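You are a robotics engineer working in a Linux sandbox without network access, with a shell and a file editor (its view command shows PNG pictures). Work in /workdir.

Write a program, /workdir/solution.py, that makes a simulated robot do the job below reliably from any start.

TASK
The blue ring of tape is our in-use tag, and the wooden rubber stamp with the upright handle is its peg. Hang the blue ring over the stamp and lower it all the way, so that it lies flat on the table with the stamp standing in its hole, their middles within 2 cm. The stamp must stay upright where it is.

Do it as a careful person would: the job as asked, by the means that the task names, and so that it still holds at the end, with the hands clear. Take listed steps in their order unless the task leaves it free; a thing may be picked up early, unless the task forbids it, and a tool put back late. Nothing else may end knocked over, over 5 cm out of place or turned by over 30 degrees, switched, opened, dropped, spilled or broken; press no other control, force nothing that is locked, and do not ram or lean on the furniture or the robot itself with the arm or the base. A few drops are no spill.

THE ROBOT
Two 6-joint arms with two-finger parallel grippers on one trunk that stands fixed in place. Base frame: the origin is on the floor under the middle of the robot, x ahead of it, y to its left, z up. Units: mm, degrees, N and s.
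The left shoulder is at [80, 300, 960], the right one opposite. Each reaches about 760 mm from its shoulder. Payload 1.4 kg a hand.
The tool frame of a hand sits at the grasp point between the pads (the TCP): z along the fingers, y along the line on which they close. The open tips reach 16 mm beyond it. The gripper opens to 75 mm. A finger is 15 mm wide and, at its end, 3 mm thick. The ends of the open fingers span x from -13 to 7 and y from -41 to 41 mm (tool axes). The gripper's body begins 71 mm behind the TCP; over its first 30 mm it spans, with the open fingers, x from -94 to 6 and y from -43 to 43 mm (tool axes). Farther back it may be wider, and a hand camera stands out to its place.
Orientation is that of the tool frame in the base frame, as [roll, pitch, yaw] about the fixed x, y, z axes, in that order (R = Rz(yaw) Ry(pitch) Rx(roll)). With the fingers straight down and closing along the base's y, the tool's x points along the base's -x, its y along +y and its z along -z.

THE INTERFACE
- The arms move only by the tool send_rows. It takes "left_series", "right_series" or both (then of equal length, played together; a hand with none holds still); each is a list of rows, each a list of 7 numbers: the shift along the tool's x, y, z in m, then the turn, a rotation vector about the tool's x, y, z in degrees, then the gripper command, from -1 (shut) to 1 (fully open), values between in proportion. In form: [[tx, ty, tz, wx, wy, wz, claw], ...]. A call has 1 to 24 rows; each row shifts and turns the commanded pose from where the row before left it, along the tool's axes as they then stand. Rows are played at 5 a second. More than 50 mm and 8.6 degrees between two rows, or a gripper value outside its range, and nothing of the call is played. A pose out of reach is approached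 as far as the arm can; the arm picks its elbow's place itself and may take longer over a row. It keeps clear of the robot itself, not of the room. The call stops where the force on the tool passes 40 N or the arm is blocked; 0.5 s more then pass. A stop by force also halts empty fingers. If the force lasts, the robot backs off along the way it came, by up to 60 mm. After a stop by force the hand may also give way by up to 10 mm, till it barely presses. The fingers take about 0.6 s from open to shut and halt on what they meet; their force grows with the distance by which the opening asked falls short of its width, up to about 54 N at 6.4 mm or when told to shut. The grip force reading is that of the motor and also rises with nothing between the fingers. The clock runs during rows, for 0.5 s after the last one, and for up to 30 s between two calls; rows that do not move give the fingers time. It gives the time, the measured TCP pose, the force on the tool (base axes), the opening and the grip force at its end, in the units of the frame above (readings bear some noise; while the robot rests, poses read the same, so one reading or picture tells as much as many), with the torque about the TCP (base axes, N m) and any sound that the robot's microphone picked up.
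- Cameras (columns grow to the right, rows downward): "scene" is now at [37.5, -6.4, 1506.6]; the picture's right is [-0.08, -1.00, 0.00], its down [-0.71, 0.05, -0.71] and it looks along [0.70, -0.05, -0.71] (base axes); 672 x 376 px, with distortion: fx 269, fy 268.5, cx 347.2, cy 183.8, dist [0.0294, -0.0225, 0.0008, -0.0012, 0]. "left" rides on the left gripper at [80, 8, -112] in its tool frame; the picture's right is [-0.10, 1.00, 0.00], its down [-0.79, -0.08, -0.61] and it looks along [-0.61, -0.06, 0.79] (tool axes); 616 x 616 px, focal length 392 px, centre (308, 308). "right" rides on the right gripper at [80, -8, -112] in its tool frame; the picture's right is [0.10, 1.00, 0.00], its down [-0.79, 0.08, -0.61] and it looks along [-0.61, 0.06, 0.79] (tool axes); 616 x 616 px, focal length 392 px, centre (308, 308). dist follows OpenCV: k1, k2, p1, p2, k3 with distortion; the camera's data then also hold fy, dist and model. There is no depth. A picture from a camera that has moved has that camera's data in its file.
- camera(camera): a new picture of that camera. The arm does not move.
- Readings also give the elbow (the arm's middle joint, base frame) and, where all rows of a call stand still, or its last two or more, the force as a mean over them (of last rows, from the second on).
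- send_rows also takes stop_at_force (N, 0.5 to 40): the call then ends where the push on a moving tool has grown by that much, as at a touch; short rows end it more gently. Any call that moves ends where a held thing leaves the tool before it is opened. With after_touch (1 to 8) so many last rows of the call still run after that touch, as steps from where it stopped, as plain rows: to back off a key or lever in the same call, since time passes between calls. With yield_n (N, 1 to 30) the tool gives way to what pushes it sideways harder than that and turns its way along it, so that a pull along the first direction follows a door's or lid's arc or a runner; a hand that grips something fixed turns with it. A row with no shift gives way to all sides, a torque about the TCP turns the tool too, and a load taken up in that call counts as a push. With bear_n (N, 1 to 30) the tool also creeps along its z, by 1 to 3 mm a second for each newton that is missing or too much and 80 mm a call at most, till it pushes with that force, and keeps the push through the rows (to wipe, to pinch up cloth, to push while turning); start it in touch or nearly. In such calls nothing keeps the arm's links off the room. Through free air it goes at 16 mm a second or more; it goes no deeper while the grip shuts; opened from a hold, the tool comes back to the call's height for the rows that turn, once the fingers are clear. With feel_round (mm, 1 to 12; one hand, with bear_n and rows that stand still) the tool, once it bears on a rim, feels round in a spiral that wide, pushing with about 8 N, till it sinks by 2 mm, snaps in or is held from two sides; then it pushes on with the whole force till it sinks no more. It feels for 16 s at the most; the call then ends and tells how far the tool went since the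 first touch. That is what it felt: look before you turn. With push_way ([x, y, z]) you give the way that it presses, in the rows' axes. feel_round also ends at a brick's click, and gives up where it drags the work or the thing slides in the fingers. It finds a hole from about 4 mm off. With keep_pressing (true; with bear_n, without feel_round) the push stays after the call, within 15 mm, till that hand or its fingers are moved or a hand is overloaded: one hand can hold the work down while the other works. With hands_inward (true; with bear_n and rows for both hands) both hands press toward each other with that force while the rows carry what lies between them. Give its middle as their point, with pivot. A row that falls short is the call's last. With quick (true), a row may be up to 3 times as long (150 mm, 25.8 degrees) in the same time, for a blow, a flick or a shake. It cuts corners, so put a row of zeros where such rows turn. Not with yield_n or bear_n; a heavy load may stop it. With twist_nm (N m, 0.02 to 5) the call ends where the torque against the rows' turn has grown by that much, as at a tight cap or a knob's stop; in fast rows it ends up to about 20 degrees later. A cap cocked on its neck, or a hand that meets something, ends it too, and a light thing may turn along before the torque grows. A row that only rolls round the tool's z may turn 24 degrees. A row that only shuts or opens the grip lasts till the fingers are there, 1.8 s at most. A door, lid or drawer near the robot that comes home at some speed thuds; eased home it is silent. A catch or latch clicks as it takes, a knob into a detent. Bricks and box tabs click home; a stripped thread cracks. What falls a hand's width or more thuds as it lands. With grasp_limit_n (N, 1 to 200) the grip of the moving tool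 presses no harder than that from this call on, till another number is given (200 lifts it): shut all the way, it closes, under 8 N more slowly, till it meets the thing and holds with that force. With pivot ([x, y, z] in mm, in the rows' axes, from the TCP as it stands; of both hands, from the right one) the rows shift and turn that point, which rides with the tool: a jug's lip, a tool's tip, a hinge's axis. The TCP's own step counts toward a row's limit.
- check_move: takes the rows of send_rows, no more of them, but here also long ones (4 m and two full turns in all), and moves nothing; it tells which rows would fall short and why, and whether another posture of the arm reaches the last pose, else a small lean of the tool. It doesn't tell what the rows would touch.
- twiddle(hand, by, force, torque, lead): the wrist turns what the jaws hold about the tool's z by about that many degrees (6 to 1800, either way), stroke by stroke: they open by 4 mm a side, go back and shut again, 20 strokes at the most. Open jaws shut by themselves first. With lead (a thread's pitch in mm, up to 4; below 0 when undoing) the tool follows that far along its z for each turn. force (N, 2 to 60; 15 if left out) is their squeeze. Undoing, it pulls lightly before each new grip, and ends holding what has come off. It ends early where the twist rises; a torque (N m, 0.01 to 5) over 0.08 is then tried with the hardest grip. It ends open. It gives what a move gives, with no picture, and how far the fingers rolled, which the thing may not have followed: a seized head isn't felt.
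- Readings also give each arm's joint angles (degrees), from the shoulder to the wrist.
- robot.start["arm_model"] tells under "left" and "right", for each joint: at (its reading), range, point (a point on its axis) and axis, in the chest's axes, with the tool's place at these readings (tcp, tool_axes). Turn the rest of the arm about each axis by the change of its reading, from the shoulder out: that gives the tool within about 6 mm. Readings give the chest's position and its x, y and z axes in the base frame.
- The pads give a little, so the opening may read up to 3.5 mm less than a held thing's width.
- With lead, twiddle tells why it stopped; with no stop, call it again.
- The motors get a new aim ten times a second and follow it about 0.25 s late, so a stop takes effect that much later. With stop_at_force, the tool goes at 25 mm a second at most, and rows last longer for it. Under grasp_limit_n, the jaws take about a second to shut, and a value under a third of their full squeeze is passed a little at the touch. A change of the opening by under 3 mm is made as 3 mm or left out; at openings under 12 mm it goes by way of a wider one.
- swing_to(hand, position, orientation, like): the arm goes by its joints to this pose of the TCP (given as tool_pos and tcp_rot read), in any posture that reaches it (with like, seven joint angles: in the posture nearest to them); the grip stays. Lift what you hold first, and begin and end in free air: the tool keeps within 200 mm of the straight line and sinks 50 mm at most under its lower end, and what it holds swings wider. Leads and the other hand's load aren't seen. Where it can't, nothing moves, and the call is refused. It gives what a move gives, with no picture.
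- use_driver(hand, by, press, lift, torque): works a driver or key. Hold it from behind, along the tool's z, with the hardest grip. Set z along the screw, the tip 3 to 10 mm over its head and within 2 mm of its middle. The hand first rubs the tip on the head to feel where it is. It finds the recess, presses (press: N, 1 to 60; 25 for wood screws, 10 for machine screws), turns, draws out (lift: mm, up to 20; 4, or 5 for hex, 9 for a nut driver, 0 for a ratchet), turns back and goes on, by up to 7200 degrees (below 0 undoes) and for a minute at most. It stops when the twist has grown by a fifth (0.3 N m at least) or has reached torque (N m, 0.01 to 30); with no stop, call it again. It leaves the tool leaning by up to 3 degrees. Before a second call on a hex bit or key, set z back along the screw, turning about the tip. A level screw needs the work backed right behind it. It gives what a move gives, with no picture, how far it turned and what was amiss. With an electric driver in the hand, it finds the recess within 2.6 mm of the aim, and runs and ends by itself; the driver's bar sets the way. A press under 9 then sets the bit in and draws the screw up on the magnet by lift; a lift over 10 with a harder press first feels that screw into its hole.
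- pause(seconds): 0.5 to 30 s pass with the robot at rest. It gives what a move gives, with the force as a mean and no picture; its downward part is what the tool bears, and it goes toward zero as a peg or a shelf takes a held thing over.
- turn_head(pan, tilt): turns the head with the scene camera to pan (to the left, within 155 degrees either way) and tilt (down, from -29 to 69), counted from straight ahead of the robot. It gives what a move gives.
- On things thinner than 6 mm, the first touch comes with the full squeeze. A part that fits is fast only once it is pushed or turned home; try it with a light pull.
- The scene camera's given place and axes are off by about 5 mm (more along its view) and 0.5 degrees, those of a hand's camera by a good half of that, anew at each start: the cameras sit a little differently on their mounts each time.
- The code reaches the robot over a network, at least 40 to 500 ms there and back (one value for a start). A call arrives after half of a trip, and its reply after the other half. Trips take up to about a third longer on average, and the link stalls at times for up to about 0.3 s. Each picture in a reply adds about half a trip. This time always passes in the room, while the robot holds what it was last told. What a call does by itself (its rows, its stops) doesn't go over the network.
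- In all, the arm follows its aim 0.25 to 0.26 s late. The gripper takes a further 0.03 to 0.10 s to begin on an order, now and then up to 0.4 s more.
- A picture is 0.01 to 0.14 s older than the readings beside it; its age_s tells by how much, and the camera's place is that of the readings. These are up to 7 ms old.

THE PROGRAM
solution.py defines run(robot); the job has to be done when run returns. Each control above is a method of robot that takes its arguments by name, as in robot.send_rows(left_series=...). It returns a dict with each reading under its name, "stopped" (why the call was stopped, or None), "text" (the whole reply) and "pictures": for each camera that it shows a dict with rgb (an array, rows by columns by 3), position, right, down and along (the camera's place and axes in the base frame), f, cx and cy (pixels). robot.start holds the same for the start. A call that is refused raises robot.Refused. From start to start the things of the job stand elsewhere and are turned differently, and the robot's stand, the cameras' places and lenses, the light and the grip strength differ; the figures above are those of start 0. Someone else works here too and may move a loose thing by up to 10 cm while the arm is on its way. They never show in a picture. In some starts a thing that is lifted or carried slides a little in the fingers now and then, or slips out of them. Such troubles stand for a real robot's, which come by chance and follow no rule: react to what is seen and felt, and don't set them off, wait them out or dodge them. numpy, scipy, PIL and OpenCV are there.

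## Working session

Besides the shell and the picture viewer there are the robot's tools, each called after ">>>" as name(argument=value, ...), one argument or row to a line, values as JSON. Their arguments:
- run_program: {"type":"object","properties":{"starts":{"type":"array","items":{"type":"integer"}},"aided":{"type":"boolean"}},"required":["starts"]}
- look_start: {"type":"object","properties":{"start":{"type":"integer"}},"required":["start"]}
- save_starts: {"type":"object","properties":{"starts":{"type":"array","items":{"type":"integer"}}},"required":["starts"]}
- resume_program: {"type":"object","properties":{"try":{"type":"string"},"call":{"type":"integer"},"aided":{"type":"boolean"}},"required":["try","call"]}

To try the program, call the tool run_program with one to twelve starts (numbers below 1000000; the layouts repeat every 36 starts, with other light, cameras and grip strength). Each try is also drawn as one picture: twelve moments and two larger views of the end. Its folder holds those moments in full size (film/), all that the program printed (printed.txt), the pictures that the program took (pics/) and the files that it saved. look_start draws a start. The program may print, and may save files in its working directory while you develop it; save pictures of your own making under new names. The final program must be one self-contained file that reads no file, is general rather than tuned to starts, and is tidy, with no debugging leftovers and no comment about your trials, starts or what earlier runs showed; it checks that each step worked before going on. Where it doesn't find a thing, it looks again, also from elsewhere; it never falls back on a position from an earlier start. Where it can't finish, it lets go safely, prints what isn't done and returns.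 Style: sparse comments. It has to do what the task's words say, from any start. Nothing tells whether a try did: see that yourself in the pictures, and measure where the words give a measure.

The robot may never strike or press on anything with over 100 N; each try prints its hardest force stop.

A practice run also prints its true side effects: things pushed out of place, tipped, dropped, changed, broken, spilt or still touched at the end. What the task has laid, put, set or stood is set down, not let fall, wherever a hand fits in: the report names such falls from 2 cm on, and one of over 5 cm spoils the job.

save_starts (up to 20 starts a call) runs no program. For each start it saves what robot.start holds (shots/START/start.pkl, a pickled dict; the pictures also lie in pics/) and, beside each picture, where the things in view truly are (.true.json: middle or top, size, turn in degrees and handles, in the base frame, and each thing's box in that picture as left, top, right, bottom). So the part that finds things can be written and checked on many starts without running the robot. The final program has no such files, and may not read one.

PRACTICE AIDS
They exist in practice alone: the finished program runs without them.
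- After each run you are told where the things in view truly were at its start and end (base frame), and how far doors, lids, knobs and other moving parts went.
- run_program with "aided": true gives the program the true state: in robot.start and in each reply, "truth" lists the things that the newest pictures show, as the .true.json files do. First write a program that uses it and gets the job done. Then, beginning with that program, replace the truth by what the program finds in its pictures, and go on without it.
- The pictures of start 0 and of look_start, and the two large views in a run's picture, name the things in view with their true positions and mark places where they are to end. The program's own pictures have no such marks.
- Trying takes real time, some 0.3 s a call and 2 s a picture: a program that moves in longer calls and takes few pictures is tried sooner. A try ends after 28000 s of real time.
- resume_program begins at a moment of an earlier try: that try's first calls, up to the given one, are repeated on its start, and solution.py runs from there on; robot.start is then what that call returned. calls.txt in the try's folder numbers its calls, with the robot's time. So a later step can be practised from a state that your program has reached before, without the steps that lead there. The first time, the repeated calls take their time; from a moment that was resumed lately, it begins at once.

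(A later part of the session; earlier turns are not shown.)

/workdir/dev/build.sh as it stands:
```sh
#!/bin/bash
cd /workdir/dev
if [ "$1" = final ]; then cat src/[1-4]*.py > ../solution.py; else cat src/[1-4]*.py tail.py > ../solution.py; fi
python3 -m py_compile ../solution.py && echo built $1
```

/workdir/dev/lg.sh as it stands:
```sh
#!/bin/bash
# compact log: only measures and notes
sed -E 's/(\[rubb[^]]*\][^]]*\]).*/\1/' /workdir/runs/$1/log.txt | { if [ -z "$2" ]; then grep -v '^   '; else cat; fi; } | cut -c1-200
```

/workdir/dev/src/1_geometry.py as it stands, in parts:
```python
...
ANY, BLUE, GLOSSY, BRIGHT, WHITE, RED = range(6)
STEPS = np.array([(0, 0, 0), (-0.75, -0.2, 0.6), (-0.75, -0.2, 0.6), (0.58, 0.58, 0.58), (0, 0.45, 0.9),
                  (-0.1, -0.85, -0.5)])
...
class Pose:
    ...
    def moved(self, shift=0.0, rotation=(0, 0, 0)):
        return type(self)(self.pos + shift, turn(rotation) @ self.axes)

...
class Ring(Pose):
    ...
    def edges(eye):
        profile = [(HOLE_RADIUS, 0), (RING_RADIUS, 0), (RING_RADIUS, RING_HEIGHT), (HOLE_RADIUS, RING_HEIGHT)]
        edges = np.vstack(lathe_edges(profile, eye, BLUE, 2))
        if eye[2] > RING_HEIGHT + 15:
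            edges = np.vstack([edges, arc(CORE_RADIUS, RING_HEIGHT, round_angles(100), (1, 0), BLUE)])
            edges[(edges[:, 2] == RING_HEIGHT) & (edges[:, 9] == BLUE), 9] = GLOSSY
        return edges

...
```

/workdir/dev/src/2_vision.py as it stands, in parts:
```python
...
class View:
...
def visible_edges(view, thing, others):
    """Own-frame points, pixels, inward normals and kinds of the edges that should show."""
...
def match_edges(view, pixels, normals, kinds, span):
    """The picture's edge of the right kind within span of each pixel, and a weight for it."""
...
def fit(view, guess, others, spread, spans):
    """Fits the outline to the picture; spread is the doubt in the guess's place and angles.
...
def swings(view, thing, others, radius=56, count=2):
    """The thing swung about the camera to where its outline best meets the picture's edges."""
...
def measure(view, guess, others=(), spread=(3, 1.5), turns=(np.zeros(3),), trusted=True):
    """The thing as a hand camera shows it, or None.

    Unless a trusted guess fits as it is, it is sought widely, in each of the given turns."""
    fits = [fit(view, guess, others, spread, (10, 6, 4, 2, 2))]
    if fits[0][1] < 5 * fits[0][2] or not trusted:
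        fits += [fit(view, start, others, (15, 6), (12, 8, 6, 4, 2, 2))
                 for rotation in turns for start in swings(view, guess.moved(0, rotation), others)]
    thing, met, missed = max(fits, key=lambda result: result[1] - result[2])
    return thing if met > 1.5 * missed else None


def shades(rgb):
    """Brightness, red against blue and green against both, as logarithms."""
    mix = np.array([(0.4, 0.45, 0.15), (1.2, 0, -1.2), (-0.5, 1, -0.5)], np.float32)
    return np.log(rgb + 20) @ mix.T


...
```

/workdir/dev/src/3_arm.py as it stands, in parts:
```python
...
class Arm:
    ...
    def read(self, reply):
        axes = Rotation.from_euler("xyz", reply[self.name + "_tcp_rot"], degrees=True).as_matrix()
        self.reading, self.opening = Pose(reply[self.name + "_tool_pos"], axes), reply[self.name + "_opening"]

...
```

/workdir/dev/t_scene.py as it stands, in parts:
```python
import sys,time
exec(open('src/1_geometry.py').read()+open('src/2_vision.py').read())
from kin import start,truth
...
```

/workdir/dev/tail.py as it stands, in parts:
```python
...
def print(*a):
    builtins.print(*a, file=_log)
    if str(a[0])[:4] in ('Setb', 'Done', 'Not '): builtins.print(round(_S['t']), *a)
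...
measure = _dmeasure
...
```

```bash
cd /workdir/dev; cat src/4_job.py; cat tail.py
```

```text
# ---------------------------------------------------------------- the job

OFF_RADIAL = np.arange(-70, 71, 5)
GRIPS = [wall_grip(side, pitch) for side in (-1, 1) for pitch in (45, 48, 51)]
HAND = np.array([(0, 27, 16), (7, 40, -25), (7, 50, -60), (0, 0, -70), (40, 0, -90), CAMERA])
INNER_FINGER = np.linspace((-13, 27.3, 0), (14, 32.3, 0), 7)
RELAY, UNFIT = 6.0, 100.0
HOVER, ATTEMPTS = 106, 10

# The ring's way down: height, distance short of the stamp, length of a step, error allowed.
STAGES = ((HOVER, 20, 40, 9), (70, 0, 18, 6), (46, 0, 13, 4), (29, 0, 7, 1.3), (11, 0, 7, 3), (-3, 0, 6, 6))
OVER_BLOCK = 3


class Job:
    def __init__(self, robot):
        self.robot = robot
        self.arms = [Arm(robot, name) for name in ("left", "right")]
        self.ring = self.stamp = self.taken = self.roomy = None

    @property
    def threaded(self):
        return apart(self.ring, self.stamp) < HOLE_RADIUS

    @property
    def done(self):
        return (apart(self.ring, self.stamp) < 15 and abs(self.ring.pos[2] - self.stamp.pos[2]) < 6
                and self.ring.tilt < 5)

    def survey(self):
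        for arm in self.arms:
            arm.park()
        for head in (None, (0, 50), (35, 42), (-35, 42), (70, 50), (-70, 50), (0, 35)):
            if head:
                self.robot.turn_head(pan=head[0], tilt=head[1])
            overview = Overview(View(self.robot.camera(camera="scene")["pictures"]["scene"]))
            ring, stamp = overview.find(Ring), overview.find(Stamp)
            if ring and self.stamp and not stamp and apart(ring, self.stamp) < 130:
                stamp = self.stamp.moved((TABLE - self.stamp.pos[2]) * UP)
            if ring and stamp:
                self.ring, self.stamp = ring, stamp
                taken, self.roomy = overview.chart([ring, stamp])
                self.taken = cKDTree(taken[:, :2])
                return
        raise Trouble(f"the {(Ring if stamp else Stamp).NAME} was not found")

    def stance(self, arm, grip, place):
        """The cost and the ring's pose of the best way to hold the ring at a place."""
        goals = Pose(place.pos, place.lean @ yawed(bearing(place.pos - arm.base) + OFF_RADIAL))
        mirror = (1, np.sign(grip.pos[1]), 1)
        hand, finger = (np.einsum("hij,pj->hpi", goals.axes, points) + place.pos
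                        for points in (grip.outer(HAND * mirror), INNER_FINGER * mirror + grip.pos * (1, 0, 0)))
        room = self.taken.query(hand[..., :2])[0]
        if apart(place, self.stamp) > HOLE_RADIUS:
            room = np.minimum(room, self.stamp.gap(hand))
        slack = arm.slack(arm.command(goals.moved(15 * UP), grip))
        cost = ((OFF_RADIAL / 45) ** 2 + shortfall(slack, 40, 13) + UNFIT * (slack < -3)
                + shortfall(self.stamp.gap(finger).min(1), 11, 4) + shortfall(room, 32, 8).sum(1)
                + shortfall(hand[:, -1, 2] - place.lowest, 44, 10))
        return cost.min(), Pose(place.pos, goals.axes[cost.argmin()])

    def hanging_costs(self):
        return {(arm, grip): self.stance(arm, grip, self.stamp)[0] for arm in self.arms for grip in GRIPS}

    def plan(self, arms):
        """The arm and grip to take the ring with, and whether it must be put down for another grip."""
        hanging = self.hanging_costs()
        relayed = min(hanging.values()) + RELAY
        costs = {(arm, grip): self.stance(arm, grip, self.ring)[0] + min(then, relayed)
                 for (arm, grip), then in hanging.items() if arm in arms}
        way = min(costs, key=costs.get)
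        if costs[way] > UNFIT:
            raise Trouble(f"the {(Stamp if relayed > UNFIT else Ring).NAME} is out of reach")
        return *way, hanging[way] > relayed

    def sight(self, view, guess, others, **search):
        thing = measure(view, guess, others, **search)
        if thing is None or apart(thing, guess) > 60:
            raise Trouble(f"the {guess.NAME} is no longer where it was seen")
        if isinstance(thing, Stamp) and thing.tilt > 10:
            raise Trouble("the stamp does not stand upright")
        return thing

    def sight_ring(self, arm, view):
        ring = self.sight(view, self.ring, [self.stamp])
        self.ring = arm.level(ring) if ring.tilt < 8 else ring

    def examine(self, arm):
        """Measures both things with the hand's camera."""
        before = self.ring
        self.sight_ring(arm, arm.look_at(self.ring))
        guess = self.stamp.moved((self.ring.pos - before.pos) * (1, 1, 0) + (self.ring.lowest - before.lowest) * UP)
        stamp = self.sight(arm.look_at(guess), guess, [self.ring], trusted=False,
                           turns=np.outer((0, -25, 25, 180, 155, 205), UP))
        self.stamp = Stamp(stamp.pos, yawed(stamp.heading))

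    def pick(self, arm, grip):
        axes = self.stance(arm, grip, self.ring)[1].axes
        arm.grip, arm.jaws = grip, 29 if self.threaded else 47
        arm.carry(Pose(self.ring.pos + HOVER * UP, axes))
        for height, step in ((45, 30), (0, 12), (0, 12)):
            arm.steer(Pose(self.ring.pos + height * axes[:, 2], axes), step)
            self.sight_ring(arm, arm.look())
            if np.linalg.norm(arm.at.pos - self.ring.pos) < 4:
                break
        if np.linalg.norm(arm.at.pos - self.ring.pos) > 8:
            raise Trouble("the fingers did not get round the ring's wall")
        opening = arm.jaws
        arm.set_jaws(0)
        if not 13 < arm.opening < 26:
            arm.set_jaws(opening)
            raise Trouble("the fingers did not close on the ring's wall")
        arm.held = arm.tool.inverse() @ self.ring
        arm.lift()
        if arm.check_hold(arm.look(), [self.stamp]).pos[2] < self.ring.pos[2] + 8:
            raise Trouble("the ring did not come up")

    def hanging_axes(self, arm):
        cost, goal = self.stance(arm, arm.grip, self.stamp)
        if cost > UNFIT or (arm.grip @ arm.held).tilt > 5 or arm.grip.pos[2] > 31:
            raise Trouble("the ring has slid too far in the fingers")
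        return goal.axes

    def hang(self, arm):
        stage, axes = OVER_BLOCK if self.threaded else 0, self.hanging_axes(arm)
        if not self.threaded:
            arm.carry(Pose(self.stamp.pos, axes) @ Pose((-STAGES[0][1], 0, HOVER)))
        for _ in range(5 * len(STAGES)):
            height, short, step, within = STAGES[stage]
            seat, ring = axes @ (-short, 1.5 * arm.side, 0), arm.tool @ arm.held
            droop = ring.pos[2] - ring.lowest if height > 0 else 0
            arm.steer(Pose(self.stamp.pos + seat + (height + droop) * UP, axes), step, within=0.7 * within)
            view = arm.look()
            self.ring = arm.check_hold(view, [self.stamp])
            if stage > OVER_BLOCK:
                caught = self.ring.lowest > self.stamp.pos[2] + height + 8
                stage = OVER_BLOCK if caught else stage + 1
            else:
                if stage == 0 or len(visible_edges(view, self.stamp, [self.ring])[0]) > 40:
                    self.stamp = arm.level(self.sight(view, self.stamp, [self.ring]))
                if stage == 0:
                    axes = self.hanging_axes(arm)
                stage += apart(arm.at, self.stamp.moved(seat)) < within
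            if stage == len(STAGES):
                return arm.let_go()
        raise Trouble("the ring could not be brought down over the stamp")

    def set_down(self, arm):
        """Lays the ring on a free spot from which it can be taken anew."""
        hanging, floor = self.hanging_costs(), self.stamp.pos[2]

        def cost(spot):
            again = min(self.stance(*way, spot)[0] + then for way, then in hanging.items())
            return (self.stance(arm, arm.grip, spot)[0] + again + apart(spot, arm.at) / 100
                    + shortfall(apart(spot, self.stamp), 190, 50))

        spots = [Ring((x, y, floor)) for x, y, _ in self.roomy if 115 < apart(Pose((x, y, 0)), self.stamp) < 350]
        if not spots:
            raise Trouble("there is no free spot for the ring")
        goal = self.stance(arm, arm.grip, min(spots, key=cost))[1]
        arm.carry(goal.moved(HOVER * UP))
        arm.steer(goal.moved(40 * UP), 35, within=6)
        with suppress(Trouble):
            arm.check_hold(arm.look())
        arm.steer(goal.moved(-8 * UP), 8, tries=1)
        arm.let_go()

    def clear(self):
        for arm in self.arms:
            if arm.held:
                self.set_down(arm)

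    def attempt(self):
        self.clear()
        self.survey()
        arm = self.plan(self.arms)[0]
        self.examine(arm)
        if not self.done:
            _, grip, relay = self.plan([arm])
            self.pick(arm, grip)
            if relay:
                return False
            self.hang(arm)
            self.examine(arm)
        return self.done

    def withdraw(self):
        """Leaves the ring on the table, if it is still held, and the hands clear."""
        with suppress(Trouble, self.robot.Refused):
            self.clear()
        for arm in self.arms:
            with suppress(Trouble, self.robot.Refused):
                if arm.held:
                    arm.steer(Pose(arm.at.pos * (1, 1, 0) + (TABLE - 25) * UP, arm.at.axes), 8, tries=1)
                    arm.let_go()
                arm.park()


def shortfall(value, wanted, scale):
    return (np.maximum(wanted - value, 0) / scale) ** 2


def run(robot):
    job, done = Job(robot), False
    for _ in range(ATTEMPTS):
        try:
            done = job.attempt()
        except (Trouble, robot.Refused) as trouble:
            print(f"Setback: {trouble}.")
        if done:
            break
    job.withdraw()
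    print("Done: the blue ring lies flat round the stamp." if done else
          "Not done: the blue ring does not lie flat round the stamp.")


# ================= development logging =================
import pickle, time, sys, traceback
np.set_printoptions(precision=1, suppress=True, linewidth=220)
import builtins
_log = open('log.txt', 'w', buffering=1)
def print(*a):
    builtins.print(*a, file=_log)
    if str(a[0])[:4] in ('Setb', 'Done', 'Not '): builtins.print(round(_S['t']), *a)
_S = dict(n=0, truth=None, t=0)
class _Spy:
    def __init__(s, r): s.r = r; s.start = r.start; s.Refused = r.Refused; _S['truth'] = r.start.get('truth')
    def __getattr__(s, k):
        f = getattr(s.r, k)
        def call(**kw):
            rep = f(**kw)
            if rep.get('truth'): _S['truth'] = rep['truth']
            _S['t'] = rep.get('time_s', _S['t']); _S['rep'] = rep
            return rep
        return call
def _tr():
    T = _S['truth'] or []
    return ' '.join(f"[{t['name'][:4]} {t['centre']} t{t['tilt']}" + (f" y{t['yaw']}]" if 'stamp' in t['name'] else ']') for t in T if 'table' not in t['name'] and 'centre' in t)
_send = Arm.send
def _dsend(self, steps):
    try: _send(self, steps)
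    finally:
        a = self.at; r = _S['rep']
        print(f"   {_S['t']:6.1f} {self.name[0]} n{len(steps)} at", a.pos, f"h{a.heading:.0f} t{a.tilt:.1f} bias", self.aimed.pos - a.pos, twist(self.aimed.axes @ a.axes.T), f"sl{self.slack(self.aim):.0f} o{self.opening} F", r[self.name + '_force'], r['stopped'] or '')
Arm.send = _dsend
_measure = measure
def _dmeasure(view, guess, others=(), *a, **kw):
    t0 = time.process_time(); res = _measure(view, guess, others, *a, **kw); _S['n'] += 1
    th = res or guess
    _, uv, n, k = visible_edges(view, th, others); q = 0
    im = cv2.resize(view.rgb[..., ::-1].astype(np.uint8), None, fx=1.5, fy=1.5)
    if len(uv):
        m, w = match_edges(view, uv, n, k, 2); ok = (w > 0) & (np.linalg.norm(m - uv, axis=1) < 1); q = ok.mean()
        for p, o in zip(uv, ok): cv2.circle(im, tuple(int(v) for v in ((p + .5) * 1.5 - .5) * 16), 14, (0, 255, 0) if o else (0, 0, 255), -1, cv2.LINE_AA, 4)
    cv2.imwrite(f"m{_S['n']:02d}.jpg", im[::-1, ::-1])
    f = lambda t: (type(t).__name__, t.pos, t.axes)
    v = dict(view.__dict__); v['rgb'] = view.rgb.astype(np.float16); v['camera'] = f(view.camera)
    pickle.dump((v, f(guess), [f(o) for o in others], a, kw), open(f"m{_S['n']:02d}.pkl", 'wb'))
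    print(f" M{_S['n']} {guess.NAME}", 'NONE' if res is None else '', th.pos, f"d{th.pos - guess.pos} tilt {np.degrees(th.axes[:2, 2])} h{th.heading:.0f} q{q:.2f}/{len(uv)} {time.process_time() - t0:.1f}s", _tr())
    return res
measure = _dmeasure
def _wrap(cls, name, after=None):
    f = getattr(cls, name)
    def g(self, *a, **kw):
        print('>>', name, _S['t']); r = f(self, *a, **kw)
        if after: print('<<', name, *after(self, r))
        return r
    setattr(cls, name, g)
_wrap(Job, 'survey', lambda s, r: (s.ring.pos, s.stamp.pos, round(s.stamp.heading), _tr()))
_gp = lambda g: (g.pos, twist(g.axes @ np.diag([-1., 1, -1])))
_wrap(Job, 'plan', lambda s, r: (r[0].name, *_gp(r[1]), 'relay' * int(r[2])))
_wrap(Job, 'pick', lambda s, r: [(a.name, 'grip', *_gp(a.grip), 'skew', twist(a.skew.axes)) for a in s.arms if a.held][0])
_wrap(Job, 'hang', lambda s, r: ('skews', [twist(a.skew.axes) for a in s.arms]))
_wrap(Job, 'set_down'); _wrap(Arm, 'let_go'); _wrap(Job, 'examine', lambda s, r: ('done', s.done, 'apart', round(apart(s.ring, s.stamp), 1), 'dz', round(s.ring.pos[2] - s.stamp.pos[2], 1)))
_run = run
def run(robot):
    _run(_Spy(robot))
```

```bash
cd /workdir/dev; cat b_held.py; sed -i 's/(0.58, 0.58, 0.58)/(0.3, 0.5, 0.8)/; s/RING_HEIGHT + 15/RING_HEIGHT + 7/' src/1_geometry.py; ./build.sh; cat t_all.py; cat t_cand.py; ls /workdir /workdir/runs 2>/dev/null | head -60
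```

```text
import sys,time,glob,pickle,re
src=''.join(open(f).read() for f in sorted(glob.glob('/workdir/dev/src/[1-4]*.py')))
for rep in sys.argv[2:]:
    a,b=rep.split('=>'); assert a in src,a; src=src.replace(a,b)
exec(src); np.set_printoptions(precision=1,suppress=True,linewidth=200)
def load(f):
    v,g,o,a,kw=pickle.load(open(f,'rb')); mk=lambda t:globals()[t[0]](t[1],t[2])
    view=View.__new__(View); view.__dict__.update(v); view.rgb=view.rgb.astype(np.float32); view.camera=mk(v['camera'])
    return view,mk(g),[mk(t) for t in o],a,kw
def quality(view,th,others):
    _,uv,n,k=visible_edges(view,th,others)
    m,w=match_edges(view,uv,n,k,2); ok=(w>0)&(np.linalg.norm(m-uv,axis=1)<1); return round(ok.mean(),2)
rng=np.random.default_rng(0); files=[f for f in sorted(glob.glob('/workdir/runs/01[1-9]*/m*.pkl'))]
N=int(sys.argv[1]); held=[f for f in files if len(pickle.load(open(f,'rb'))[3])==2] if not glob.glob('held.txt') else open('held.txt').read().split()
open('held.txt','w').write(' '.join(held))
pick=[held[i] for i in rng.permutation(len(held))[:N]]+['/workdir/runs/012_start53/m06.pkl','/workdir/runs/011_start25/m05.pkl']
bad=none=0; t0=time.time(); Q=[]; E=[]
for f in pick:
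    view,g,o,a,kw=load(f); piv=a[1]; y=unit(piv[-1]); ref=measure(view,g,o,*a); 
    if ref is None: print('ref none',f); continue
    Q.append(quality(view,ref,o))
    if Q[-1]<.85: print('lowq',f[14:],Q[-1])
    x=np.cross(y,UP); side=np.sign((view.camera.pos-ref.pos)@y); pad=ref.pos+15*ref.axes[:,2]
    g2=ref.swung(turn(y*rng.uniform(-12,12)),pad).moved(x*rng.uniform(-8,8)+UP*rng.uniform(-4,8)+y*rng.uniform(-1.5,1.5))
    r=measure(view,g2,o,*a)
    if r is None: none+=1; print('none',f[14:]); continue
    e=np.linalg.norm(r.pos-ref.pos); E.append(e)
    if e>1.5: bad+=1; print('bad',f[14:],r.pos-ref.pos,quality(view,r,o),Q[-1])
print('n',len(pick),'bad',bad,'none',none,'q',np.percentile(Q,[0,10,50]).round(2).tolist(),'err',np.percentile(E,[50,90]).round(2).tolist(),round(time.time()-t0))
built
from replay import *
for d in sys.argv[1:]:
  out=[]
  for f in sorted(glob.glob(f'/workdir/runs/{d}/m*.pkl')):
    view,g,o,a,kw=load(f)
    if not isinstance(g,Ring): continue
    r=measure(view,g,o,(3,3),np.outer(np.arange(-30,31,6),view.camera.axes[:,0])); th=r or g
    out.append(f"{f[-6:-4]}:{'NONE' if r is None else quality(view,th,o)[0]}")
  print(d,*out)
from replay import *
view,g,o,a,kw=load(f'/workdir/runs/{sys.argv[1]}/m{int(sys.argv[2]):02d}.pkl')
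a=pickle.load(open(f'/workdir/runs/{sys.argv[1]}/m{int(sys.argv[2]):02d}.pkl','rb'))[3]
F=fit
def fit(view,guess,others,spread,spans):
    r=F(view,guess,others,spread,spans); print('start',guess.pos-g.pos,np.degrees(guess.axes[:2,2]),'->',r[0].pos-g.pos,np.degrees(r[0].axes[:2,2]),r[1:],r[0].inner(view.camera.pos)); return r
import replay; replay.fit=fit
measure(view,g,o,*a,**kw)
/workdir:
__pycache__
dev
pics
runs
shots
solution.py
start0
view

/workdir/runs:
002_start1
004_start0
005_start0
006_start0
007_start0
008_start1
008_start16
008_start21
008_start6
009_start6
010_start6
011_start25
011_start32
011_start6
011_start7
012_start38
012_start39
012_start40
012_start41
012_start44
012_start45
012_start46
012_start47
012_start48
012_start49
012_start50
012_start53
```

```bash
cd /workdir/dev; time python3 b_held.py 120 2>&1 | tail -20; cat replay.py
```

```text
lowq 012_start38/m12.pkl 0.83
lowq 012_start38/m14.pkl 0.82
bad 011_start32/m08.pkl [ -1.9   1.8 -11.3] 0.63 0.98
none 012_start48/m05.pkl
lowq 012_start45/m14.pkl 0.83
lowq 012_start38/m10.pkl 0.83
lowq 012_start38/m16.pkl 0.83
n 122 bad 1 none 1 q [0.82, 0.89, 0.94] err [0.02, 0.04] 76
import sys,time,glob,pickle
exec(''.join(open(f).read() for f in sorted(glob.glob('/workdir/dev/src/[1-4]*.py'))))
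np.set_printoptions(precision=1,suppress=True,linewidth=200)
def load(f):
    v,g,o,a,kw=pickle.load(open(f,'rb')); mk=lambda t:globals()[t[0]](t[1],t[2])
    view=View.__new__(View); view.__dict__.update(v); view.rgb=view.rgb.astype(np.float32); view.camera=mk(v['camera'])
    if 'spread' in kw: kw['spread']=kw['spread'][:2]
    return view,mk(g),[mk(t) for t in o],[x[:2] for x in a[:1]],kw
def quality(view,th,others):
    _,uv,n,k=visible_edges(view,th,others)
    if not len(uv): return 0,0
    m,w=match_edges(view,uv,n,k,2); ok=(w>0)&(np.linalg.norm(m-uv,axis=1)<1); return round(ok.mean(),2),len(uv)
if __name__=='__main__':
  for f in sorted(glob.glob(f'/workdir/runs/{sys.argv[1]}/m*.pkl')):
    if sys.argv[2:] and str(int(f[-6:-4])) not in sys.argv[2:]: continue
    view,g,o,a,kw=load(f); t0=time.time(); r=measure(view,g,o,*a,**kw); th=r or g
    print(f[-7:-4],g.NAME,'NONE' if r is None else '',th.pos,'d',th.pos-g.pos,np.degrees(th.axes[:2,2]),round(th.heading),quality(view,th,o),round(time.time()-t0,2))
real	1m16.233s
user	1m16.460s
sys	0m0.367s
```

```bash
cd /workdir/dev; python3 - <<'E'
p='src/2_vision.py'; s=open(p).read()
old=s[s.index('    fits = [fit(view, guess, others, spread, (10, 6, 4, 2, 2))]'):s.index('def shades')]
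new='''    best = fit(view, guess, others, spread, (10, 6, 4, 2, 2))
    for share in (1, 0.5):
        if trusted and best[1] > 4 * best[2]:
            break
        fits = [fit(view, start, others, (15, 6), (12, 8, 6, 4, 2, 2))
                for rotation in turns for start in swings(view, guess.moved(0, share * rotation), others)]
        best, trusted = max([best, *fits], key=lambda result: result[1] - result[2]), True
    thing, met, missed = best
    return thing if met > 1.5 * missed else None


'''
s=s.replace(old,new); open(p,'w').write(s)
E
time python3 b_held.py 120 2>&1 | tail -20
```

```text
lowq 012_start38/m12.pkl 0.82
lowq 012_start38/m14.pkl 0.82
lowq 012_start45/m14.pkl 0.83
lowq 012_start38/m10.pkl 0.83
lowq 012_start38/m16.pkl 0.83
n 122 bad 0 none 0 q [0.82, 0.89, 0.94] err [0.01, 0.04] 77
real	1m17.320s
user	1m17.614s
sys	0m0.320s
```

```bash
cd /workdir/dev; cat > b_stamp.py <<'E'
import sys,time,glob,pickle
src=''.join(open(f).read() for f in sorted(glob.glob('/workdir/dev/src/[1-4]*.py')))
for rep in sys.argv[2:]:
    a,b=rep.split('=>'); assert a in src,a; src=src.replace(a,b)
exec(src); np.set_printoptions(precision=1,suppress=True,linewidth=200)
def load(f):
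    v,g,o,a,kw=pickle.load(open(f,'rb')); mk=lambda t:globals()[t[0]](t[1],t[2])
    view=View.__new__(View); view.__dict__.update(v); view.rgb=view.rgb.astype(np.float32); view.camera=mk(v['camera'])
    return view,mk(g),[mk(t) for t in o],a,kw
def quality(view,th,others):
    _,uv,n,k=visible_edges(view,th,others)
    if not len(uv): return 0
    m,w=match_edges(view,uv,n,k,2); ok=(w>0)&(np.linalg.norm(m-uv,axis=1)<1); return round(ok.mean(),2)
rng=np.random.default_rng(0); files=sorted(glob.glob('/workdir/runs/01[1-9]*/m*.pkl'))
Q={'Ring':[],'Stamp':[]}; FP={'Ring':[],'Stamp':[]}
for i in rng.permutation(len(files))[:int(sys.argv[1])]:
    f=files[i]; view,g,o,a,kw=load(f)
    if len(a)==2: continue
    k=type(g).__name__; r=measure(view,g,o,*a,**kw)
    if r is None: print('none',f[14:],k); continue
    Q[k].append(quality(view,r,o))
    if Q[k][-1]<.8: print('lowq',f[14:],k,Q[k][-1])
    ang=rng.uniform(0,6.3); d=rng.uniform(20,100); g2=g.moved(d*np.array([np.cos(ang),np.sin(ang),0]))
    r2=measure(view,g2,o,*a,**kw)
    if r2 is not None and np.linalg.norm(r2.pos-r.pos)>4: print('FP',f[14:],k,round(d),r2.pos-r.pos,round(r2.tilt),quality(view,r2,o),len(visible_edges(view,r2,o)[0]))
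    FP[k].append(-1 if r2 is None else np.linalg.norm(r2.pos-r.pos)<4)
for k in Q: print(k,len(Q[k]),np.percentile(Q[k],[0,10,50]).round(2).tolist(),'moved: none',FP[k].count(-1),'found',FP[k].count(True),'wrong',FP[k].count(False))
E
time python3 b_stamp.py 260
```

```text
FP 012_start46/m17.pkl Stamp 100 [  9.7  26.3 -42.9] 7 0.65 89
FP 012_start53/m17.pkl Stamp 53 [48.3 26.8 -1.4] 2 0.63 43
FP 011_start25/m11.pkl Stamp 31 [ 0.9 -6.6 -0.8] 2 0.6 151
FP 012_start50/m13.pkl Stamp 78 [27.4 17.  -1.5] 2 0.6 60
FP 012_start49/m07.pkl Stamp 56 [ 16.3  28.7 -32.9] 9 0.63 187
FP 012_start50/m09.pkl Stamp 37 [-1.4 -5.4  2.1] 11 0.57 148
Ring 65 [0.94, 0.96, 0.99] moved: none 42 found 23 wrong 0
Stamp 92 [0.81, 0.92, 0.96] moved: none 61 found 25 wrong 6
real	1m8.346s
user	1m8.286s
sys	0m0.394s
```

```bash
cd /workdir/dev; sed -i 's/return thing if met > 1.5 \* missed else None/return thing if met > 2.4 * missed else None/' src/2_vision.py; grep -H "Setback" ../runs/0*/log.txt ../runs/0*/printed.txt | cut -c1-150; grep -l -i "moved" ../runs/*/*.txt | head; ls ../runs/012_start47; cat ../runs/012_start47/calls.txt | head -20
```

```text
../runs/012_start47/log.txt:Setback: the ring slipped out of the fingers.
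../runs/011_start7/printed.txt:Setback: the ring slipped out of the fingers.
../runs/012_start47/printed.txt:47 Setback: the ring slipped out of the fingers.
calls.txt
film
film.png
log.txt
m01.jpg
m01.pkl
m02.jpg
m02.pkl
m03.jpg
m03.pkl
m04.jpg
m04.pkl
m05.jpg
m05.pkl
m06.jpg
m06.pkl
m07.jpg
m07.pkl
m08.jpg
m08.pkl
m09.jpg
m09.pkl
m10.jpg
m10.pkl
m11.jpg
m11.pkl
m12.jpg
m12.pkl
m13.jpg
m13.pkl
m14.jpg
m14.pkl
m15.jpg
m15.pkl
m16.jpg
m16.pkl
m17.jpg
m17.pkl
m18.jpg
m18.pkl
m19.jpg
m19.pkl
m20.jpg
m20.pkl
m21.jpg
m21.pkl
m22.jpg
m22.pkl
m23.jpg
m23.pkl
m24.jpg
m24.pkl
m25.jpg
m25.pkl
m26.jpg
m26.pkl
m27.jpg
m27.pkl
m28.jpg
m28.pkl
m29.jpg
m29.pkl
m30.jpg
m30.pkl
pics
printed.txt
solution.py
1 1.9 s send_rows
2 6.6 s send_rows
3 8.6 s send_rows
4 13.3 s send_rows
5 13.7 s camera
6 22.4 s send_rows
7 23.7 s send_rows
8 24.0 s camera
9 26.7 s send_rows
10 27.0 s camera
11 30.4 s send_rows
12 31.7 s send_rows
13 33.0 s send_rows
14 34.2 s send_rows
15 34.5 s camera
16 36.0 s send_rows
17 37.3 s send_rows
18 38.5 s send_rows
19 39.8 s send_rows
20 40.2 s camera
```

```bash
cd /workdir/dev; ./lg.sh 012_start38 all | sed -E 's/\[mask.*//' | cut -c1-210 | head -100
```

```text
>> survey 0
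      1.8 l n6 at [ 287.4  247.1 1024.3] h0 t36.9 bias [ 0.2 -0.8  3.7] [-0.4 -0.4 -0.1] sl3 o75.0 F [0.0, 0.3, -2.1] 
      8.2 l n26 at [ 230.8  594.3 1027.7] h60 t0.5 bias [-0.8  0.1  0.3] [ 0.4 -0.3  0.1] sl177 o75.0 F [1.1, 1.2, 2.0] 
     10.0 r n6 at [ 288.  -245.4 1024.6] h-0 t36.9 bias [ 0.4 -0.6  3.4] [ 0.2 -0.5  0.2] sl4 o75.0 F [1.2, 0.4, -2.1] 
     16.4 r n26 at [ 231.7 -593.7 1027.2] h-60 t0.5 bias [-1.7 -0.9  0.8] [-0.5 -0.2 -0.1] sl177 o75.0 F [2.5, -1.2, 1.3] 
<< survey [ 510.3 -157.9  900. ] [422.   21.7 900. ] -100 
>> plan 16.4
<< plan right [-5.  46.5 21.5] [  0. -45.   0.] 
>> examine 16.4
     25.1 r n24 at [ 397.  -196.2 1027.2] h17 t0.2 bias [-1.1  2.1  0.8] [-0.2 -0.1  0.5] sl171 o47.1 F [0.2, 0.4, -2.5] 
 M1 blue ring  [ 518.6 -160.2  906.2] d[ 8.2 -2.3  6.2] tilt [-2.2  1.5] h-0 q0.99/324 0.0s 
     27.5 r n8 at [ 335.   -57.7 1026.9] h41 t0.5 bias [-0.1  1.3  1.1] [-0.1 -0.5  0.5] sl169 o47.1 F [0.1, -0.4, 1.3] 
 M2 stamp  [425.2  27.4 904.2] d[0.6 4.2 1.8] tilt [ 0.1 -0.2] h-90 q0.96/253 0.7s 
<< examine done False apart 203.7 dz -1.8
>> plan 27.5
<< plan right [-5.  46.5 21.5] [  0. -45.   0.] 
>> pick 27.5
     30.8 r n9 at [ 510.5 -154.8 1021.1] h18 t0.3 bias [ 2.5 -1.7 -0.7] [-0.1  0.2 -0.5] sl100 o47.1 F [-6.3, -1.4, -3.5] 
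     31.8 r n2 at [ 513.  -154.7 1001.1] h18 t0.6 bias [ 0.8 -2.3 -5.3] [-0.2  0.6 -0.5] sl115 o47.1 F [0.1, 1.5, 2.3] 
     32.8 r n2 at [ 512.7 -156.2  972.5] h17 t0.1 bias [ 0.2 -2.  -5.8] [-0.1  0.5 -0.1] sl132 o47.1 F [0.5, 0.5, 2.2] 
     33.8 r n2 at [ 513.6 -156.2  945.7] h17 t0.2 bias [-0.5 -2.2 -4.1] [-0.3  0.5 -0. ] sl146 o47.1 F [3.7, 2.5, 2.7] 
 M3 blue ring  [ 513.7 -158.   903.1] d[ 0.8 -1.6  0.6] tilt [-0.  -0.3] h0 q1.00/263 0.0s 
     34.8 r n1 at [ 513.9 -157.3  934.9] h17 t0.3 bias [-0.7 -1.8 -3.7] [-0.2  0.3  0.1] sl152 o47.1 F [-1.6, -0.4, 1.0] 
     35.6 r n1 at [ 513.9 -158.7  925.7] h17 t0.2 bias [-0.9 -0.4 -4.8] [-0.1  0.2  0.3] sl159 o47.1 F [0.3, 0.3, 2.7] 
     36.6 r n2 at [ 513.8 -158.2  913.2] h18 t0.3 bias [-1.1 -0.  -4. ] [-0.2  0.5  0.3] sl166 o47.1 F [-0.4, 0.4, 2.6] 
     37.4 r n1 at [ 513.1 -158.4  903.8] h17 t0.4 bias [-0.5 -0.1 -4.5] [0.1 0.2 0.4] sl169 o47.1 F [0.6, 0.3, 1.5] 
 M4 blue ring  [ 513.3 -158.   903. ] d[-0.4  0.4 -0.3] tilt [0. 0.] h0 q0.99/241 0.0s 
     39.2 r n4 at [ 513.9 -157.9  903. ] h18 t0.1 bias [-1.3 -0.5 -3.7] [-0.2  0.5  0.3] sl169 o18.9 F [-1.8, 1.1, 1.6] 
     40.0 r n1 at [ 512.2 -158.9  903.9] h18 t0.7 bias [0.5 0.5 5.4] [ 0.1 -0.2  0.3] sl164 o18.9 F [-1.4, -0.8, -3.1] 
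     41.0 r n2 at [ 508.9 -160.2  911.9] h18 t2.3 bias [ 5.5  2.8 16.5] [ 1.2 -2.4  0.3] sl157 o18.9 F [1.2, 0.9, -3.9] 
     42.2 r n3 at [ 514.3 -157.1  934.1] h18 t0.3 bias [ 5.1  2.  15.4] [ 1.  -2.2  0.1] sl152 o18.9 F [0.6, -0.1, -4.0] 
 M5 blue ring  [ 513.1 -159.9  934.2] d[-0.6 -2.7  0.1] tilt [-0.4 -0.2] h0 q0.97/226 0.0s 
<< pick right grip [-2.9 48.8 21.5] [  0.  -44.9  -0. ] skew [-1.2  1.8  1.2]
>> hang 42.2
     43.6 r n3 at [ 516.7 -159.2 1010.7] h18 t0.7 bias [ 1.6  1.4 14.7] [ 0.9 -1.9  0.2] sl105 o18.9 F [-3.0, -1.1, -4.6] 
     46.0 r n9 at [ 417.7    5.2 1010. ] h66 t1.8 bias [-0.3  3.8 12.1] [ 1.1 -1.4  1. ] sl109 o18.9 F [0.1, -0.5, -3.1] 
     46.8 r n1 at [ 415.6    9.6 1014.3] h67 t0.3 bias [0.1 3.7 9.8] [ 1.2 -1.8  0.7] sl115 o18.9 F [6.4, 4.5, 3.0] 
 M6 blue ring  [ 415.8   10.7 1014.2] d[ 0.3  1.1 -0.1] tilt [-1.  -2.3] h67 q0.87/223 0.0s 
 M7 stamp  [427.7  28.5 904.5] d[2.4 1.1 0.3] tilt [-0.5  0.3] h-89 q0.95/148 0.0s 
     47.9 r n1 at [ 416.9   16.  1011.8] h67 t2.9 bias [ 2.   4.8 -0.6] [ 0.3 -0.9  0.5] sl116 o18.9 F [-0.4, -1.0, 0.4] 
     48.9 r n2 at [420.5  22.2 987.1] h67 t0.7 bias [3.6 6.1 1.2] [ 0.5 -0.8  0.3] sl115 o18.9 F [-0.5, -1.0, -0.8] 
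     49.7 r n1 at [424.6  28.3 969.9] h67 t0.9 bias [4.2 7.5 7.9] [ 1.2 -1.5 -0. ] sl111 o18.9 F [-3.2, -3.5, -1.8] 
     50.5 r n1 at [426.2  29.6 971.8] h67 t0.5 bias [ 3.2  7.6 12.6] [ 1.5 -1.9  0.1] sl111 o18.9 F [-2.1, -1.9, -2.7] 
 M8 blue ring  [426.5  29.9 972.2] d[0.3 0.2 0.4] tilt [0.3 0.3] h67 q0.87/222 0.0s 
 M9 stamp  [426.5  29.3 904.5] d[-0.1  0.2  0.4] tilt [ 0.1 -0.1] h-90 q0.92/148 0.0s 
     51.5 r n1 at [428.6  32.7 970.2] h67 t0.7 bias [0.4 4.7 4. ] [ 0.9 -1.2  0.2] sl119 o18.9 F [1.6, 1.6, 2.1] 
     52.5 r n2 at [424.1  29.1 947.1] h67 t0.3 bias [1.5 5.4 7.8] [ 1.2 -1.4  0.3] sl130 o18.9 F [1.9, 1.1, 0.8] 
 M10 blue ring  [424.2  29.1 947.1] d[ 0.1 -0.1 -0. ] tilt [0.2 0.2] h67 q0.84/199 0.0s 
 M11 stamp  [426.4  29.7 904.5] d[-0.1  0.4 -0. ] tilt [-0.  -0.2] h-89 q0.94/126 0.0s 
     53.5 r n1 at [425.2  30.  944.5] h67 t0.1 bias [0.9 4.9 3.8] [ 1.  -1.2  0.4] sl134 o18.9 F [3.0, 0.8, 1.6] 
     54.5 r n2 at [425.7  29.9 937.4] h67 t0.6 bias [0.2 5.  0.3] [ 0.6 -0.7  0.5] sl140 o18.9 F [0.7, -0.1, 0.7] 
     55.4 r n1 at [425.9  29.2 933.8] h67 t0.3 bias [-0.7  5.8  0.5] [ 0.4 -0.4  0.6] sl139 o18.9 F [-4.4, -3.5, -1.8] 
     56.2 r n1 at [423.8  30.3 930.8] h67 t0.3 bias [0.5 5.5 3.6] [ 0.5 -0.7  0.6] sl138 o18.9 F [-1.0, -2.7, -1.1] 
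     57.0 r n1 at [423.5  30.2 930.8] h67 t0.3 bias [2.1 5.4 6.8] [ 0.6 -0.9  0.4] sl136 o18.9 F [-1.8, -1.9, -1.4] 
     57.8 r n1 at [423.5  29.4 931.6] h67 t0.5 bias [3.6 6.1 9.1] [ 0.8 -1.4  0.4] sl135 o18.9 F [-3.2, -2.1, -2.6] 
 M12 blue ring  [423.4  29.6 931.9] d[-0.2  0.2  0.2] tilt [0.5 0.3] h68 q0.85/190 0.8s 
 M13 stamp  [426.5  29.3 904.4] d[ 0.1 -0.1 -0.1] tilt [-0.2  0.1] h-90 q0.96/74 0.0s 
     59.5 r n1 at [424.2  30.3 933.5] h67 t0.3 bias [4.3 5.8 9.5] [ 1.  -1.6  0.2] sl135 o18.9 F [-4.3, -5.9, -4.2] 
 M14 blue ring  [425.1  29.9 933. ] d[ 0.8 -0.5 -0.4] tilt [0.2 0.2] h68 q0.82/193 0.8s 
 M15 stamp  [426.7  29.2 904. ] d[ 0.4 -0.3 -0.2] tilt [0.1 0. ] h-90 q0.99/82 0.0s 
     61.3 r n1 at [427.7  31.8 934.9] h67 t0.5 bias [1.8 3.8 1.7] [ 0.5 -1.1  0.1] sl139 o18.9 F [-0.1, -0.1, 0.2] 
     62.5 r n3 at [426.4  30.3 923.2] h67 t0.4 bias [ 0.7  3.3 -0.3] [ 0.3 -0.7  0.1] sl146 o18.9 F [3.7, 2.5, 2.2] 
     63.5 r n2 at [425.2  29.8 914.6] h67 t0.2 bias [0.9 3.3 0.3] [ 0.5 -0.8 -0.1] sl149 o18.9 F [-0.5, -0.7, -0.1] 
 M16 blue ring  [424.6  30.2 914.8] d[-0.6  0.4  0.2] tilt [0.1 0.2] h67 q0.84/207 0.8s 
     65.3 r n1 at [424.8  30.3 910. ] h67 t0.2 bias [1.  3.1 0.6] [ 0.6 -0.8  0.1] sl151 o18.9 F [3.5, 2.0, 0.9] 
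     66.2 r n1 at [425.9  28.6 905.5] h67 t0.2 bias [0.2 4.4 0.7] [ 0.7 -0.7  0.5] sl154 o18.9 F [-3.4, -2.5, 1.1] 
     67.0 r n1 at [426.6  32.4 904.7] h67 t0.5 bias [-1.   1.7 -3. ] [ 0.3 -0.4  0.4] sl156 o18.9 F [2.5, 1.2, 1.9] 
 M17 blue ring  [427.2  32.2 904.7] d[ 0.6 -0.3  0.1] tilt [-0.5 -0.5] h67 q0.86/207 0.0s 
>> let_go 67.0
     68.8 r n4 at [427.8  32.2 904.8] h67 t0.9 bias [-1.6  1.8 -3. ] [ 0.2 -0.3  0.6] sl156 o26.7 F [-1.6, -1.1, 1.0] 
     69.6 r n1 at [426.2  30.6 905.1] h67 t0.2 bias [-0.   3.4  6.7] [ 0.7 -0.7  0.5] sl151 o26.7 F [-2.1, -0.7, -2.4] 
     70.6 r n2 at [428.3  33.1 920.4] h67 t0.6 bias [-0.5  2.4 11. ] [ 0.9 -0.9  0.3] sl143 o26.7 F [-0.3, -0.9, -2.6] 
     71.6 r n2 at [428.1  32.2 936.4] h67 t1.2 bias [-0.9  2.3  9.4] [ 0.7 -0.6  0.2] sl137 o26.7 F [0.7, -1.0, -2.5] 
     72.8 r n3 at [408.4  30.6 962.2] h67 t1.3 bias [-2.   1.4  8.2] [ 0.6 -0.5 -0.1] sl137 o26.7 F [0.9, -0.3, -2.1] 
<< hang skews [array([0., 0., 0.]), array([-1.7,  1.8,  1.7])]
>> examine 72.8
     74.0 r n3 at [ 407.9   29.6 1030.8] h67 t1.7 bias [-1.6  2.5  5.4] [ 0.4 -0.2 -0.1] sl93 o26.7 F [-0.4, -0.8, -2.9] 
     75.8 r n6 at [ 338.6  -47.6 1025.4] h43 t0.5 bias [-0.4 -0.8  2.6] [ 0.4 -0.2 -0.5] sl165 o46.8 F [3.4, 3.0, 4.2] 
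 M18 blue ring  [427.2  28.9 904.2] d[-0.  -3.3 -0.6] tilt [ 0.4 -0.5] h67 q0.98/303 0.0s 
     76.8 r n1 at [ 339.   -54.9 1025.7] h42 t0.3 bias [-1.2  0.   2.3] [ 0.3  0.1 -0.2] sl168 o46.8 F [2.3, 3.6, 2.4] 
 M19 stamp  [426.7  24.5 904.1] d[-1.  -0.   0.1] tilt [-0.1 -0.1] h-90 q0.98/155 0.7s 
<< examine done True apart 3.3 dz -0.1
     85.4 r n32 at [ 231.6 -594.7 1026.8] h-60 t0.2 bias [-1.6  0.1  1.2] [-0.1  0.1 -0.2] sl184 o46.8 F [1.2, -2.2, 2.5] 
Done: the blue ring lies flat round the stamp.
```

```bash
cd /workdir/dev; ./lg.sh 012_start47 all | sed -E 's/\[mask.*//' | cut -c1-190 | sed -n 20,50p; cat ../runs/011_start7/printed.txt | sed -E 's/\[mask.*//' | cut -c1-190 | grep -B8 -A3 Setback
```

```text
     33.0 r n2 at [ 624.6 -177.7  953.5] h12 t1.4 bias [0.9 0.  0.4] [ 0.1 -0.3  0.4] sl26 o47.1 F [-11.5, -1.0, -4.1] 
     34.2 r n2 at [ 631.6 -178.8  936.1] h12 t0.5 bias [-1.   0.7 -1.9] [-0.1  0.1  0.2] sl37 o47.1 F [4.7, 0.4, 2.2] 
 M3 blue ring  [ 630.6 -174.2  891.4] d[0.9 4.  2.7] tilt [ 0.  -0.3] h-1 q0.97/275 0.0s 
     36.0 r n2 at [ 632.1 -177.5  926. ] h12 t0.6 bias [-1.7  0.3 -3.3] [0.  0.3 0.1] sl41 o47.1 F [8.2, 1.1, 2.5] 
     37.3 r n2 at [ 630.4 -177.8  913.6] h12 t0.4 bias [-1.   1.3 -3.5] [ 0.1  0.5 -0. ] sl46 o47.1 F [3.9, -0.1, 2.1] 
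     38.5 r n2 at [ 631.7 -176.1  907.7] h12 t0.5 bias [-1.8  1.7 -8.9] [0.1 0.9 0. ] sl49 o47.1 F [-10.0, -1.5, -0.4] 
     39.8 r n2 at [ 631.  -175.2  890.3] h12 t0.2 bias [-2.2  2.4 -8.1] [0.1 0.7 0. ] sl53 o47.1 F [-6.6, -1.9, 0.8] 
 M4 blue ring  [ 630.2 -172.4  890.8] d[-0.4  2.1 -0.3] tilt [0.1 0. ] h-1 q0.98/234 0.0s 
     42.3 r n4 at [ 631.4 -174.   888.3] h12 t0.2 bias [-2.6  1.2 -6. ] [-0.   0.9 -0.1] sl53 o18.9 F [-2.8, -1.3, 1.0] 
     43.4 r n1 at [ 628.1 -173.8  889.5] h12 t0.8 bias [0.7 1.  2.7] [ 0.1  0.  -0.1] sl50 o18.9 F [-10.5, -2.0, -3.0] 
     44.7 r n2 at [ 628.  -175.   903.8] h12 t1.4 bias [4.2 1.9 7.2] [ 0.3 -1.5  0.1] sl44 o18.9 F [-1.1, 0.3, -1.9] 
     46.6 r n2 at [ 629.5 -174.8  909.6] h12 t1.1 bias [0. 0. 0.] [0. 0. 0.] sl41 o0.0 F [-0.3, -0.4, -0.6] stopped in row 2 (right hand): the held thing left the tool; the commanded pose is
Setback: the ring slipped out of the fingers.
>> survey 46.6
     47.8 r n1 at [ 629.3 -174.5  915.4] h12 t1.2 bias [ 0.2 -0.3  4.2] [ 0.  -0.1  0. ] sl37 o0.0 F [-4.6, -0.4, -3.3] 
     49.0 r n2 at [ 630.8 -174.8  931.5] h12 t0.9 bias [-1.  -0.3  2.3] [-0.   0.1 -0. ] sl32 o0.0 F [-5.1, -0.8, -1.7] 
     50.2 r n1 at [ 628.9 -175.8  935.9] h12 t1.4 bias [-0.4  0.7  5.9] [-0.  -0.2  0. ] sl29 o0.0 F [-9.7, -2.1, -4.0] 
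     51.8 r n4 at [ 627.5 -174.6 1031.7] h12 t3.1 bias [ 1.  -0.5  2.3] [ 0.2 -0.4 -0.1] sl3 o0.0 F [0.5, 0.4, 0.8] 
     59.5 r n30 at [ 232.6 -597.5 1027.9] h-60 t0.4 bias [-2.4  3.2  0.1] [0.3 0.3 0. ] sl157 o0.0 F [2.7, -4.7, 4.0] 
<< survey [ 614.1 -167.9  900. ] [630.1  32.4 900. ] -80 
>> plan 59.5
<< plan right [ -5.  -46.5  21.5] [  0. -45.   0.] relay
>> examine 59.5
     69.9 r n28 at [ 496.  -195.6 1029.4] h14 t0.3 bias [ 1.3 -0.1 -1.4] [-0.2  0.2 -0.3] sl94 o46.5 F [-2.0, 0.0, -2.1] 
 M5 blue ring  [ 627.8 -181.1  889.4] d[ 13.7 -13.2 -10.6] tilt [-0.   0.3] h-4 q0.98/325 0.2s 
     73.0 r n8 at [ 539.   -39.1 1033.2] h29 t0.8 bias [-0.5  1.4 -5.2] [-0.5  0.6  0.1] sl22 o46.5 F [5.3, 2.3, 3.6] 
 M6 stamp  [642.3  17.2 889.9] d[-1.5 -2.8  0.4] tilt [ 0. -0.] h-92 q0.95/249 0.7s 
<< examine done False apart 198.0 dz -0.4
>> plan 73.0
<< plan right [ -5.  -46.5  21.5] [  0. -45.   0.] relay
>> pick 73.0
     43.4 r n1 at [594.8 -73.8 911.9] h43 t0.9 bias [ 3.8 -0.3  3.4] [-0.4 -0.5 -0.3] sl89 o19.4 F [-3.3, -1.8, -1.0] 
     44.6 r n2 at [594.3 -73.7 922. ] h43 t1.6 bias [ 6.6  1.4 12.6] [ 0.4 -2.1 -0.2] sl84 o19.4 F [-2.1, -1.2, -3.4] 
     45.8 r n2 at [596.9 -72.1 933.2] h43 t0.8 bias [ 6.8  1.6 20.7] [ 1.  -2.8 -0.2] sl80 o19.4 F [3.7, 0.7, -2.0] 
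     46.7 r n1 at [598.3 -72.1 939.6] h43 t0.1 bias [ 5.6  1.7 22.4] [ 1.2 -2.9 -0.1] sl80 o19.4 F [-0.2, -0.1, -3.1] 
 M5 blue ring  [596.2 -74.7 941.3] d[-1.  -3.3  0.9] tilt [-0.4  0.4] h-1 q0.98/123 0.0s 
<< pick right grip [ 3.3 46.3 20.6] [  0.5 -47.9  -0.2] skew [-0.7  3.9  0.9]
>> hang 46.7
     48.5 r n3 at [ 601.5  -72.7 1045.6] h43 t3.9 bias [0. 0. 0.] [0. 0. 0.] sl40 o0.0 F [-0.7, -0.1, -1.0] stopped in row 3 (right hand): the held thing left the tool; the commanded pose is
Setback: the ring slipped out of the fingers.
>> survey 48.5
     56.9 r n34 at [ 235.9 -596.7 1026.5] h-60 t0.2 bias [-6.   2.1 -2.5] [ 0.   0.2 -0.4] sl200 o0.0 F [3.3, -2.0, 2.7] 
<< survey [571.6 -40.1 900. ] [606.8  54.5 900. ] -91 
```

```bash
cd /workdir/dev; for d in ../runs/012_start*; do echo $d; grep -E "^<< survey|^ M[1-4] " $d/log.txt | grep -oE "\[(blue|rubb|stam|wood|mask)[^]]*\]" | sort | uniq -c | sort -rn | awk '{$1=$1};1' | tr '\n' ' '; echo; done; grep -m2 "<< survey" ../runs/012_start38/log.txt; ls ../shots | head -50; cat ../shots/2/pics/*scene.true.json | head -c 1500
```

```text
../runs/012_start38
5 [rubb [422.0, 22.0, 939.0] 5 [mask [510.0, -158.0, 912.0] 3 [mask [550.0, 260.0, 912.0] 
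../runs/012_start39
5 [rubb [469.0, 95.0, 939.0] 5 [mask [489.0, -107.0, 912.0] 4 [mask [600.0, 160.0, 912.0] 
../runs/012_start40
5 [rubb [466.0, 27.0, 939.0] 5 [mask [605.0, -122.0, 912.0] 4 [mask [600.0, 210.0, 912.0] 
../runs/012_start41
5 [rubb [539.0, -46.0, 939.0] 5 [mask [543.0, -193.0, 912.0] 3 [mask [600.0, 210.0, 912.0] 
../runs/012_start44
5 [rubb [526.0, 45.0, 939.0] 5 [mask [655.0, -156.0, 912.0] 4 [mask [650.0, 210.0, 912.0] 
../runs/012_start45
5 [rubb [589.0, 41.0, 939.0] 5 [mask [579.0, -86.0, 912.0] 4 [mask [650.0, 210.0, 912.0] 
../runs/012_start46
5 [rubb [537.0, 11.0, 939.0] 5 [mask [604.0, -150.0, 912.0] 4 [mask [600.0, 210.0, 912.0] 
../runs/012_start47
7 [rubb [638.0, 24.0, 939.0] 5 [mask [626.0, -174.0, 912.0] 3 [mask [650.0, 210.0, 912.0] 1 [mask [624.0, -176.0, 912.0] 1 [mask [521.0, -123.0, 912.0] 
../runs/012_start48
5 [rubb [551.0, 56.0, 939.0] 5 [mask [575.0, -117.0, 912.0] 4 [mask [600.0, 210.0, 912.0] 
../runs/012_start49
5 [rubb [572.0, -32.0, 939.0] 5 [mask [658.0, -206.0, 912.0] 4 [mask [650.0, 160.0, 912.0] 
../runs/012_start50
5 [rubb [493.0, 104.0, 939.0] 5 [mask [624.0, -150.0, 912.0] 3 [mask [600.0, 260.0, 912.0] 
../runs/012_start53
5 [rubb [627.0, -51.0, 939.0] 5 [mask [634.0, -189.0, 912.0] 3 [mask [650.0, 210.0, 912.0] 
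<< survey [ 510.3 -157.9  900. ] [422.   21.7 900. ] -100 [mask [510.0, -158.0, 912.0] t0] [rubb [422.0, 22.0, 939.0] t0 y-90.0]
0
1
10
11
12
13
14
15
16
17
18
19
2
20
21
22
23
24
25
26
27
28
29
3
30
31
32
33
34
35
4
5
6
7
8
9
{"time_s": 0.0, "things": [{"name": "masking tape", "centre": [510.0, -158.0, 912.0], "size": [112.0, 112.0, 25.0], "yaw": 75.0, "tilt": 0, "foot_top_z": [900.0, 925.0], "box": [339, 121, 380, 157]}, {"name": "work table", "top": [770.0, 350.0, 900.0], "size": [2100.0, 820.0], "yaw": -90.0}, {"name": "rubber stamp", "centre": [422.0, 22.0, 939.0], "size": [62.0, 31.0, 78.0], "yaw": -90.0, "tilt": 0, "foot_top_z": [900.0, 978.0], "box": [286, 156, 312, 185]}, {"name": "masking tape", "centre": [550.0, 260.0, 912.0], "size": [112.0, 112.0, 25.0], "yaw": -90.0, "tilt": 0, "foot_top_z": [900.0, 925.0], "box": [187, 133, 228, 171]}]}
```

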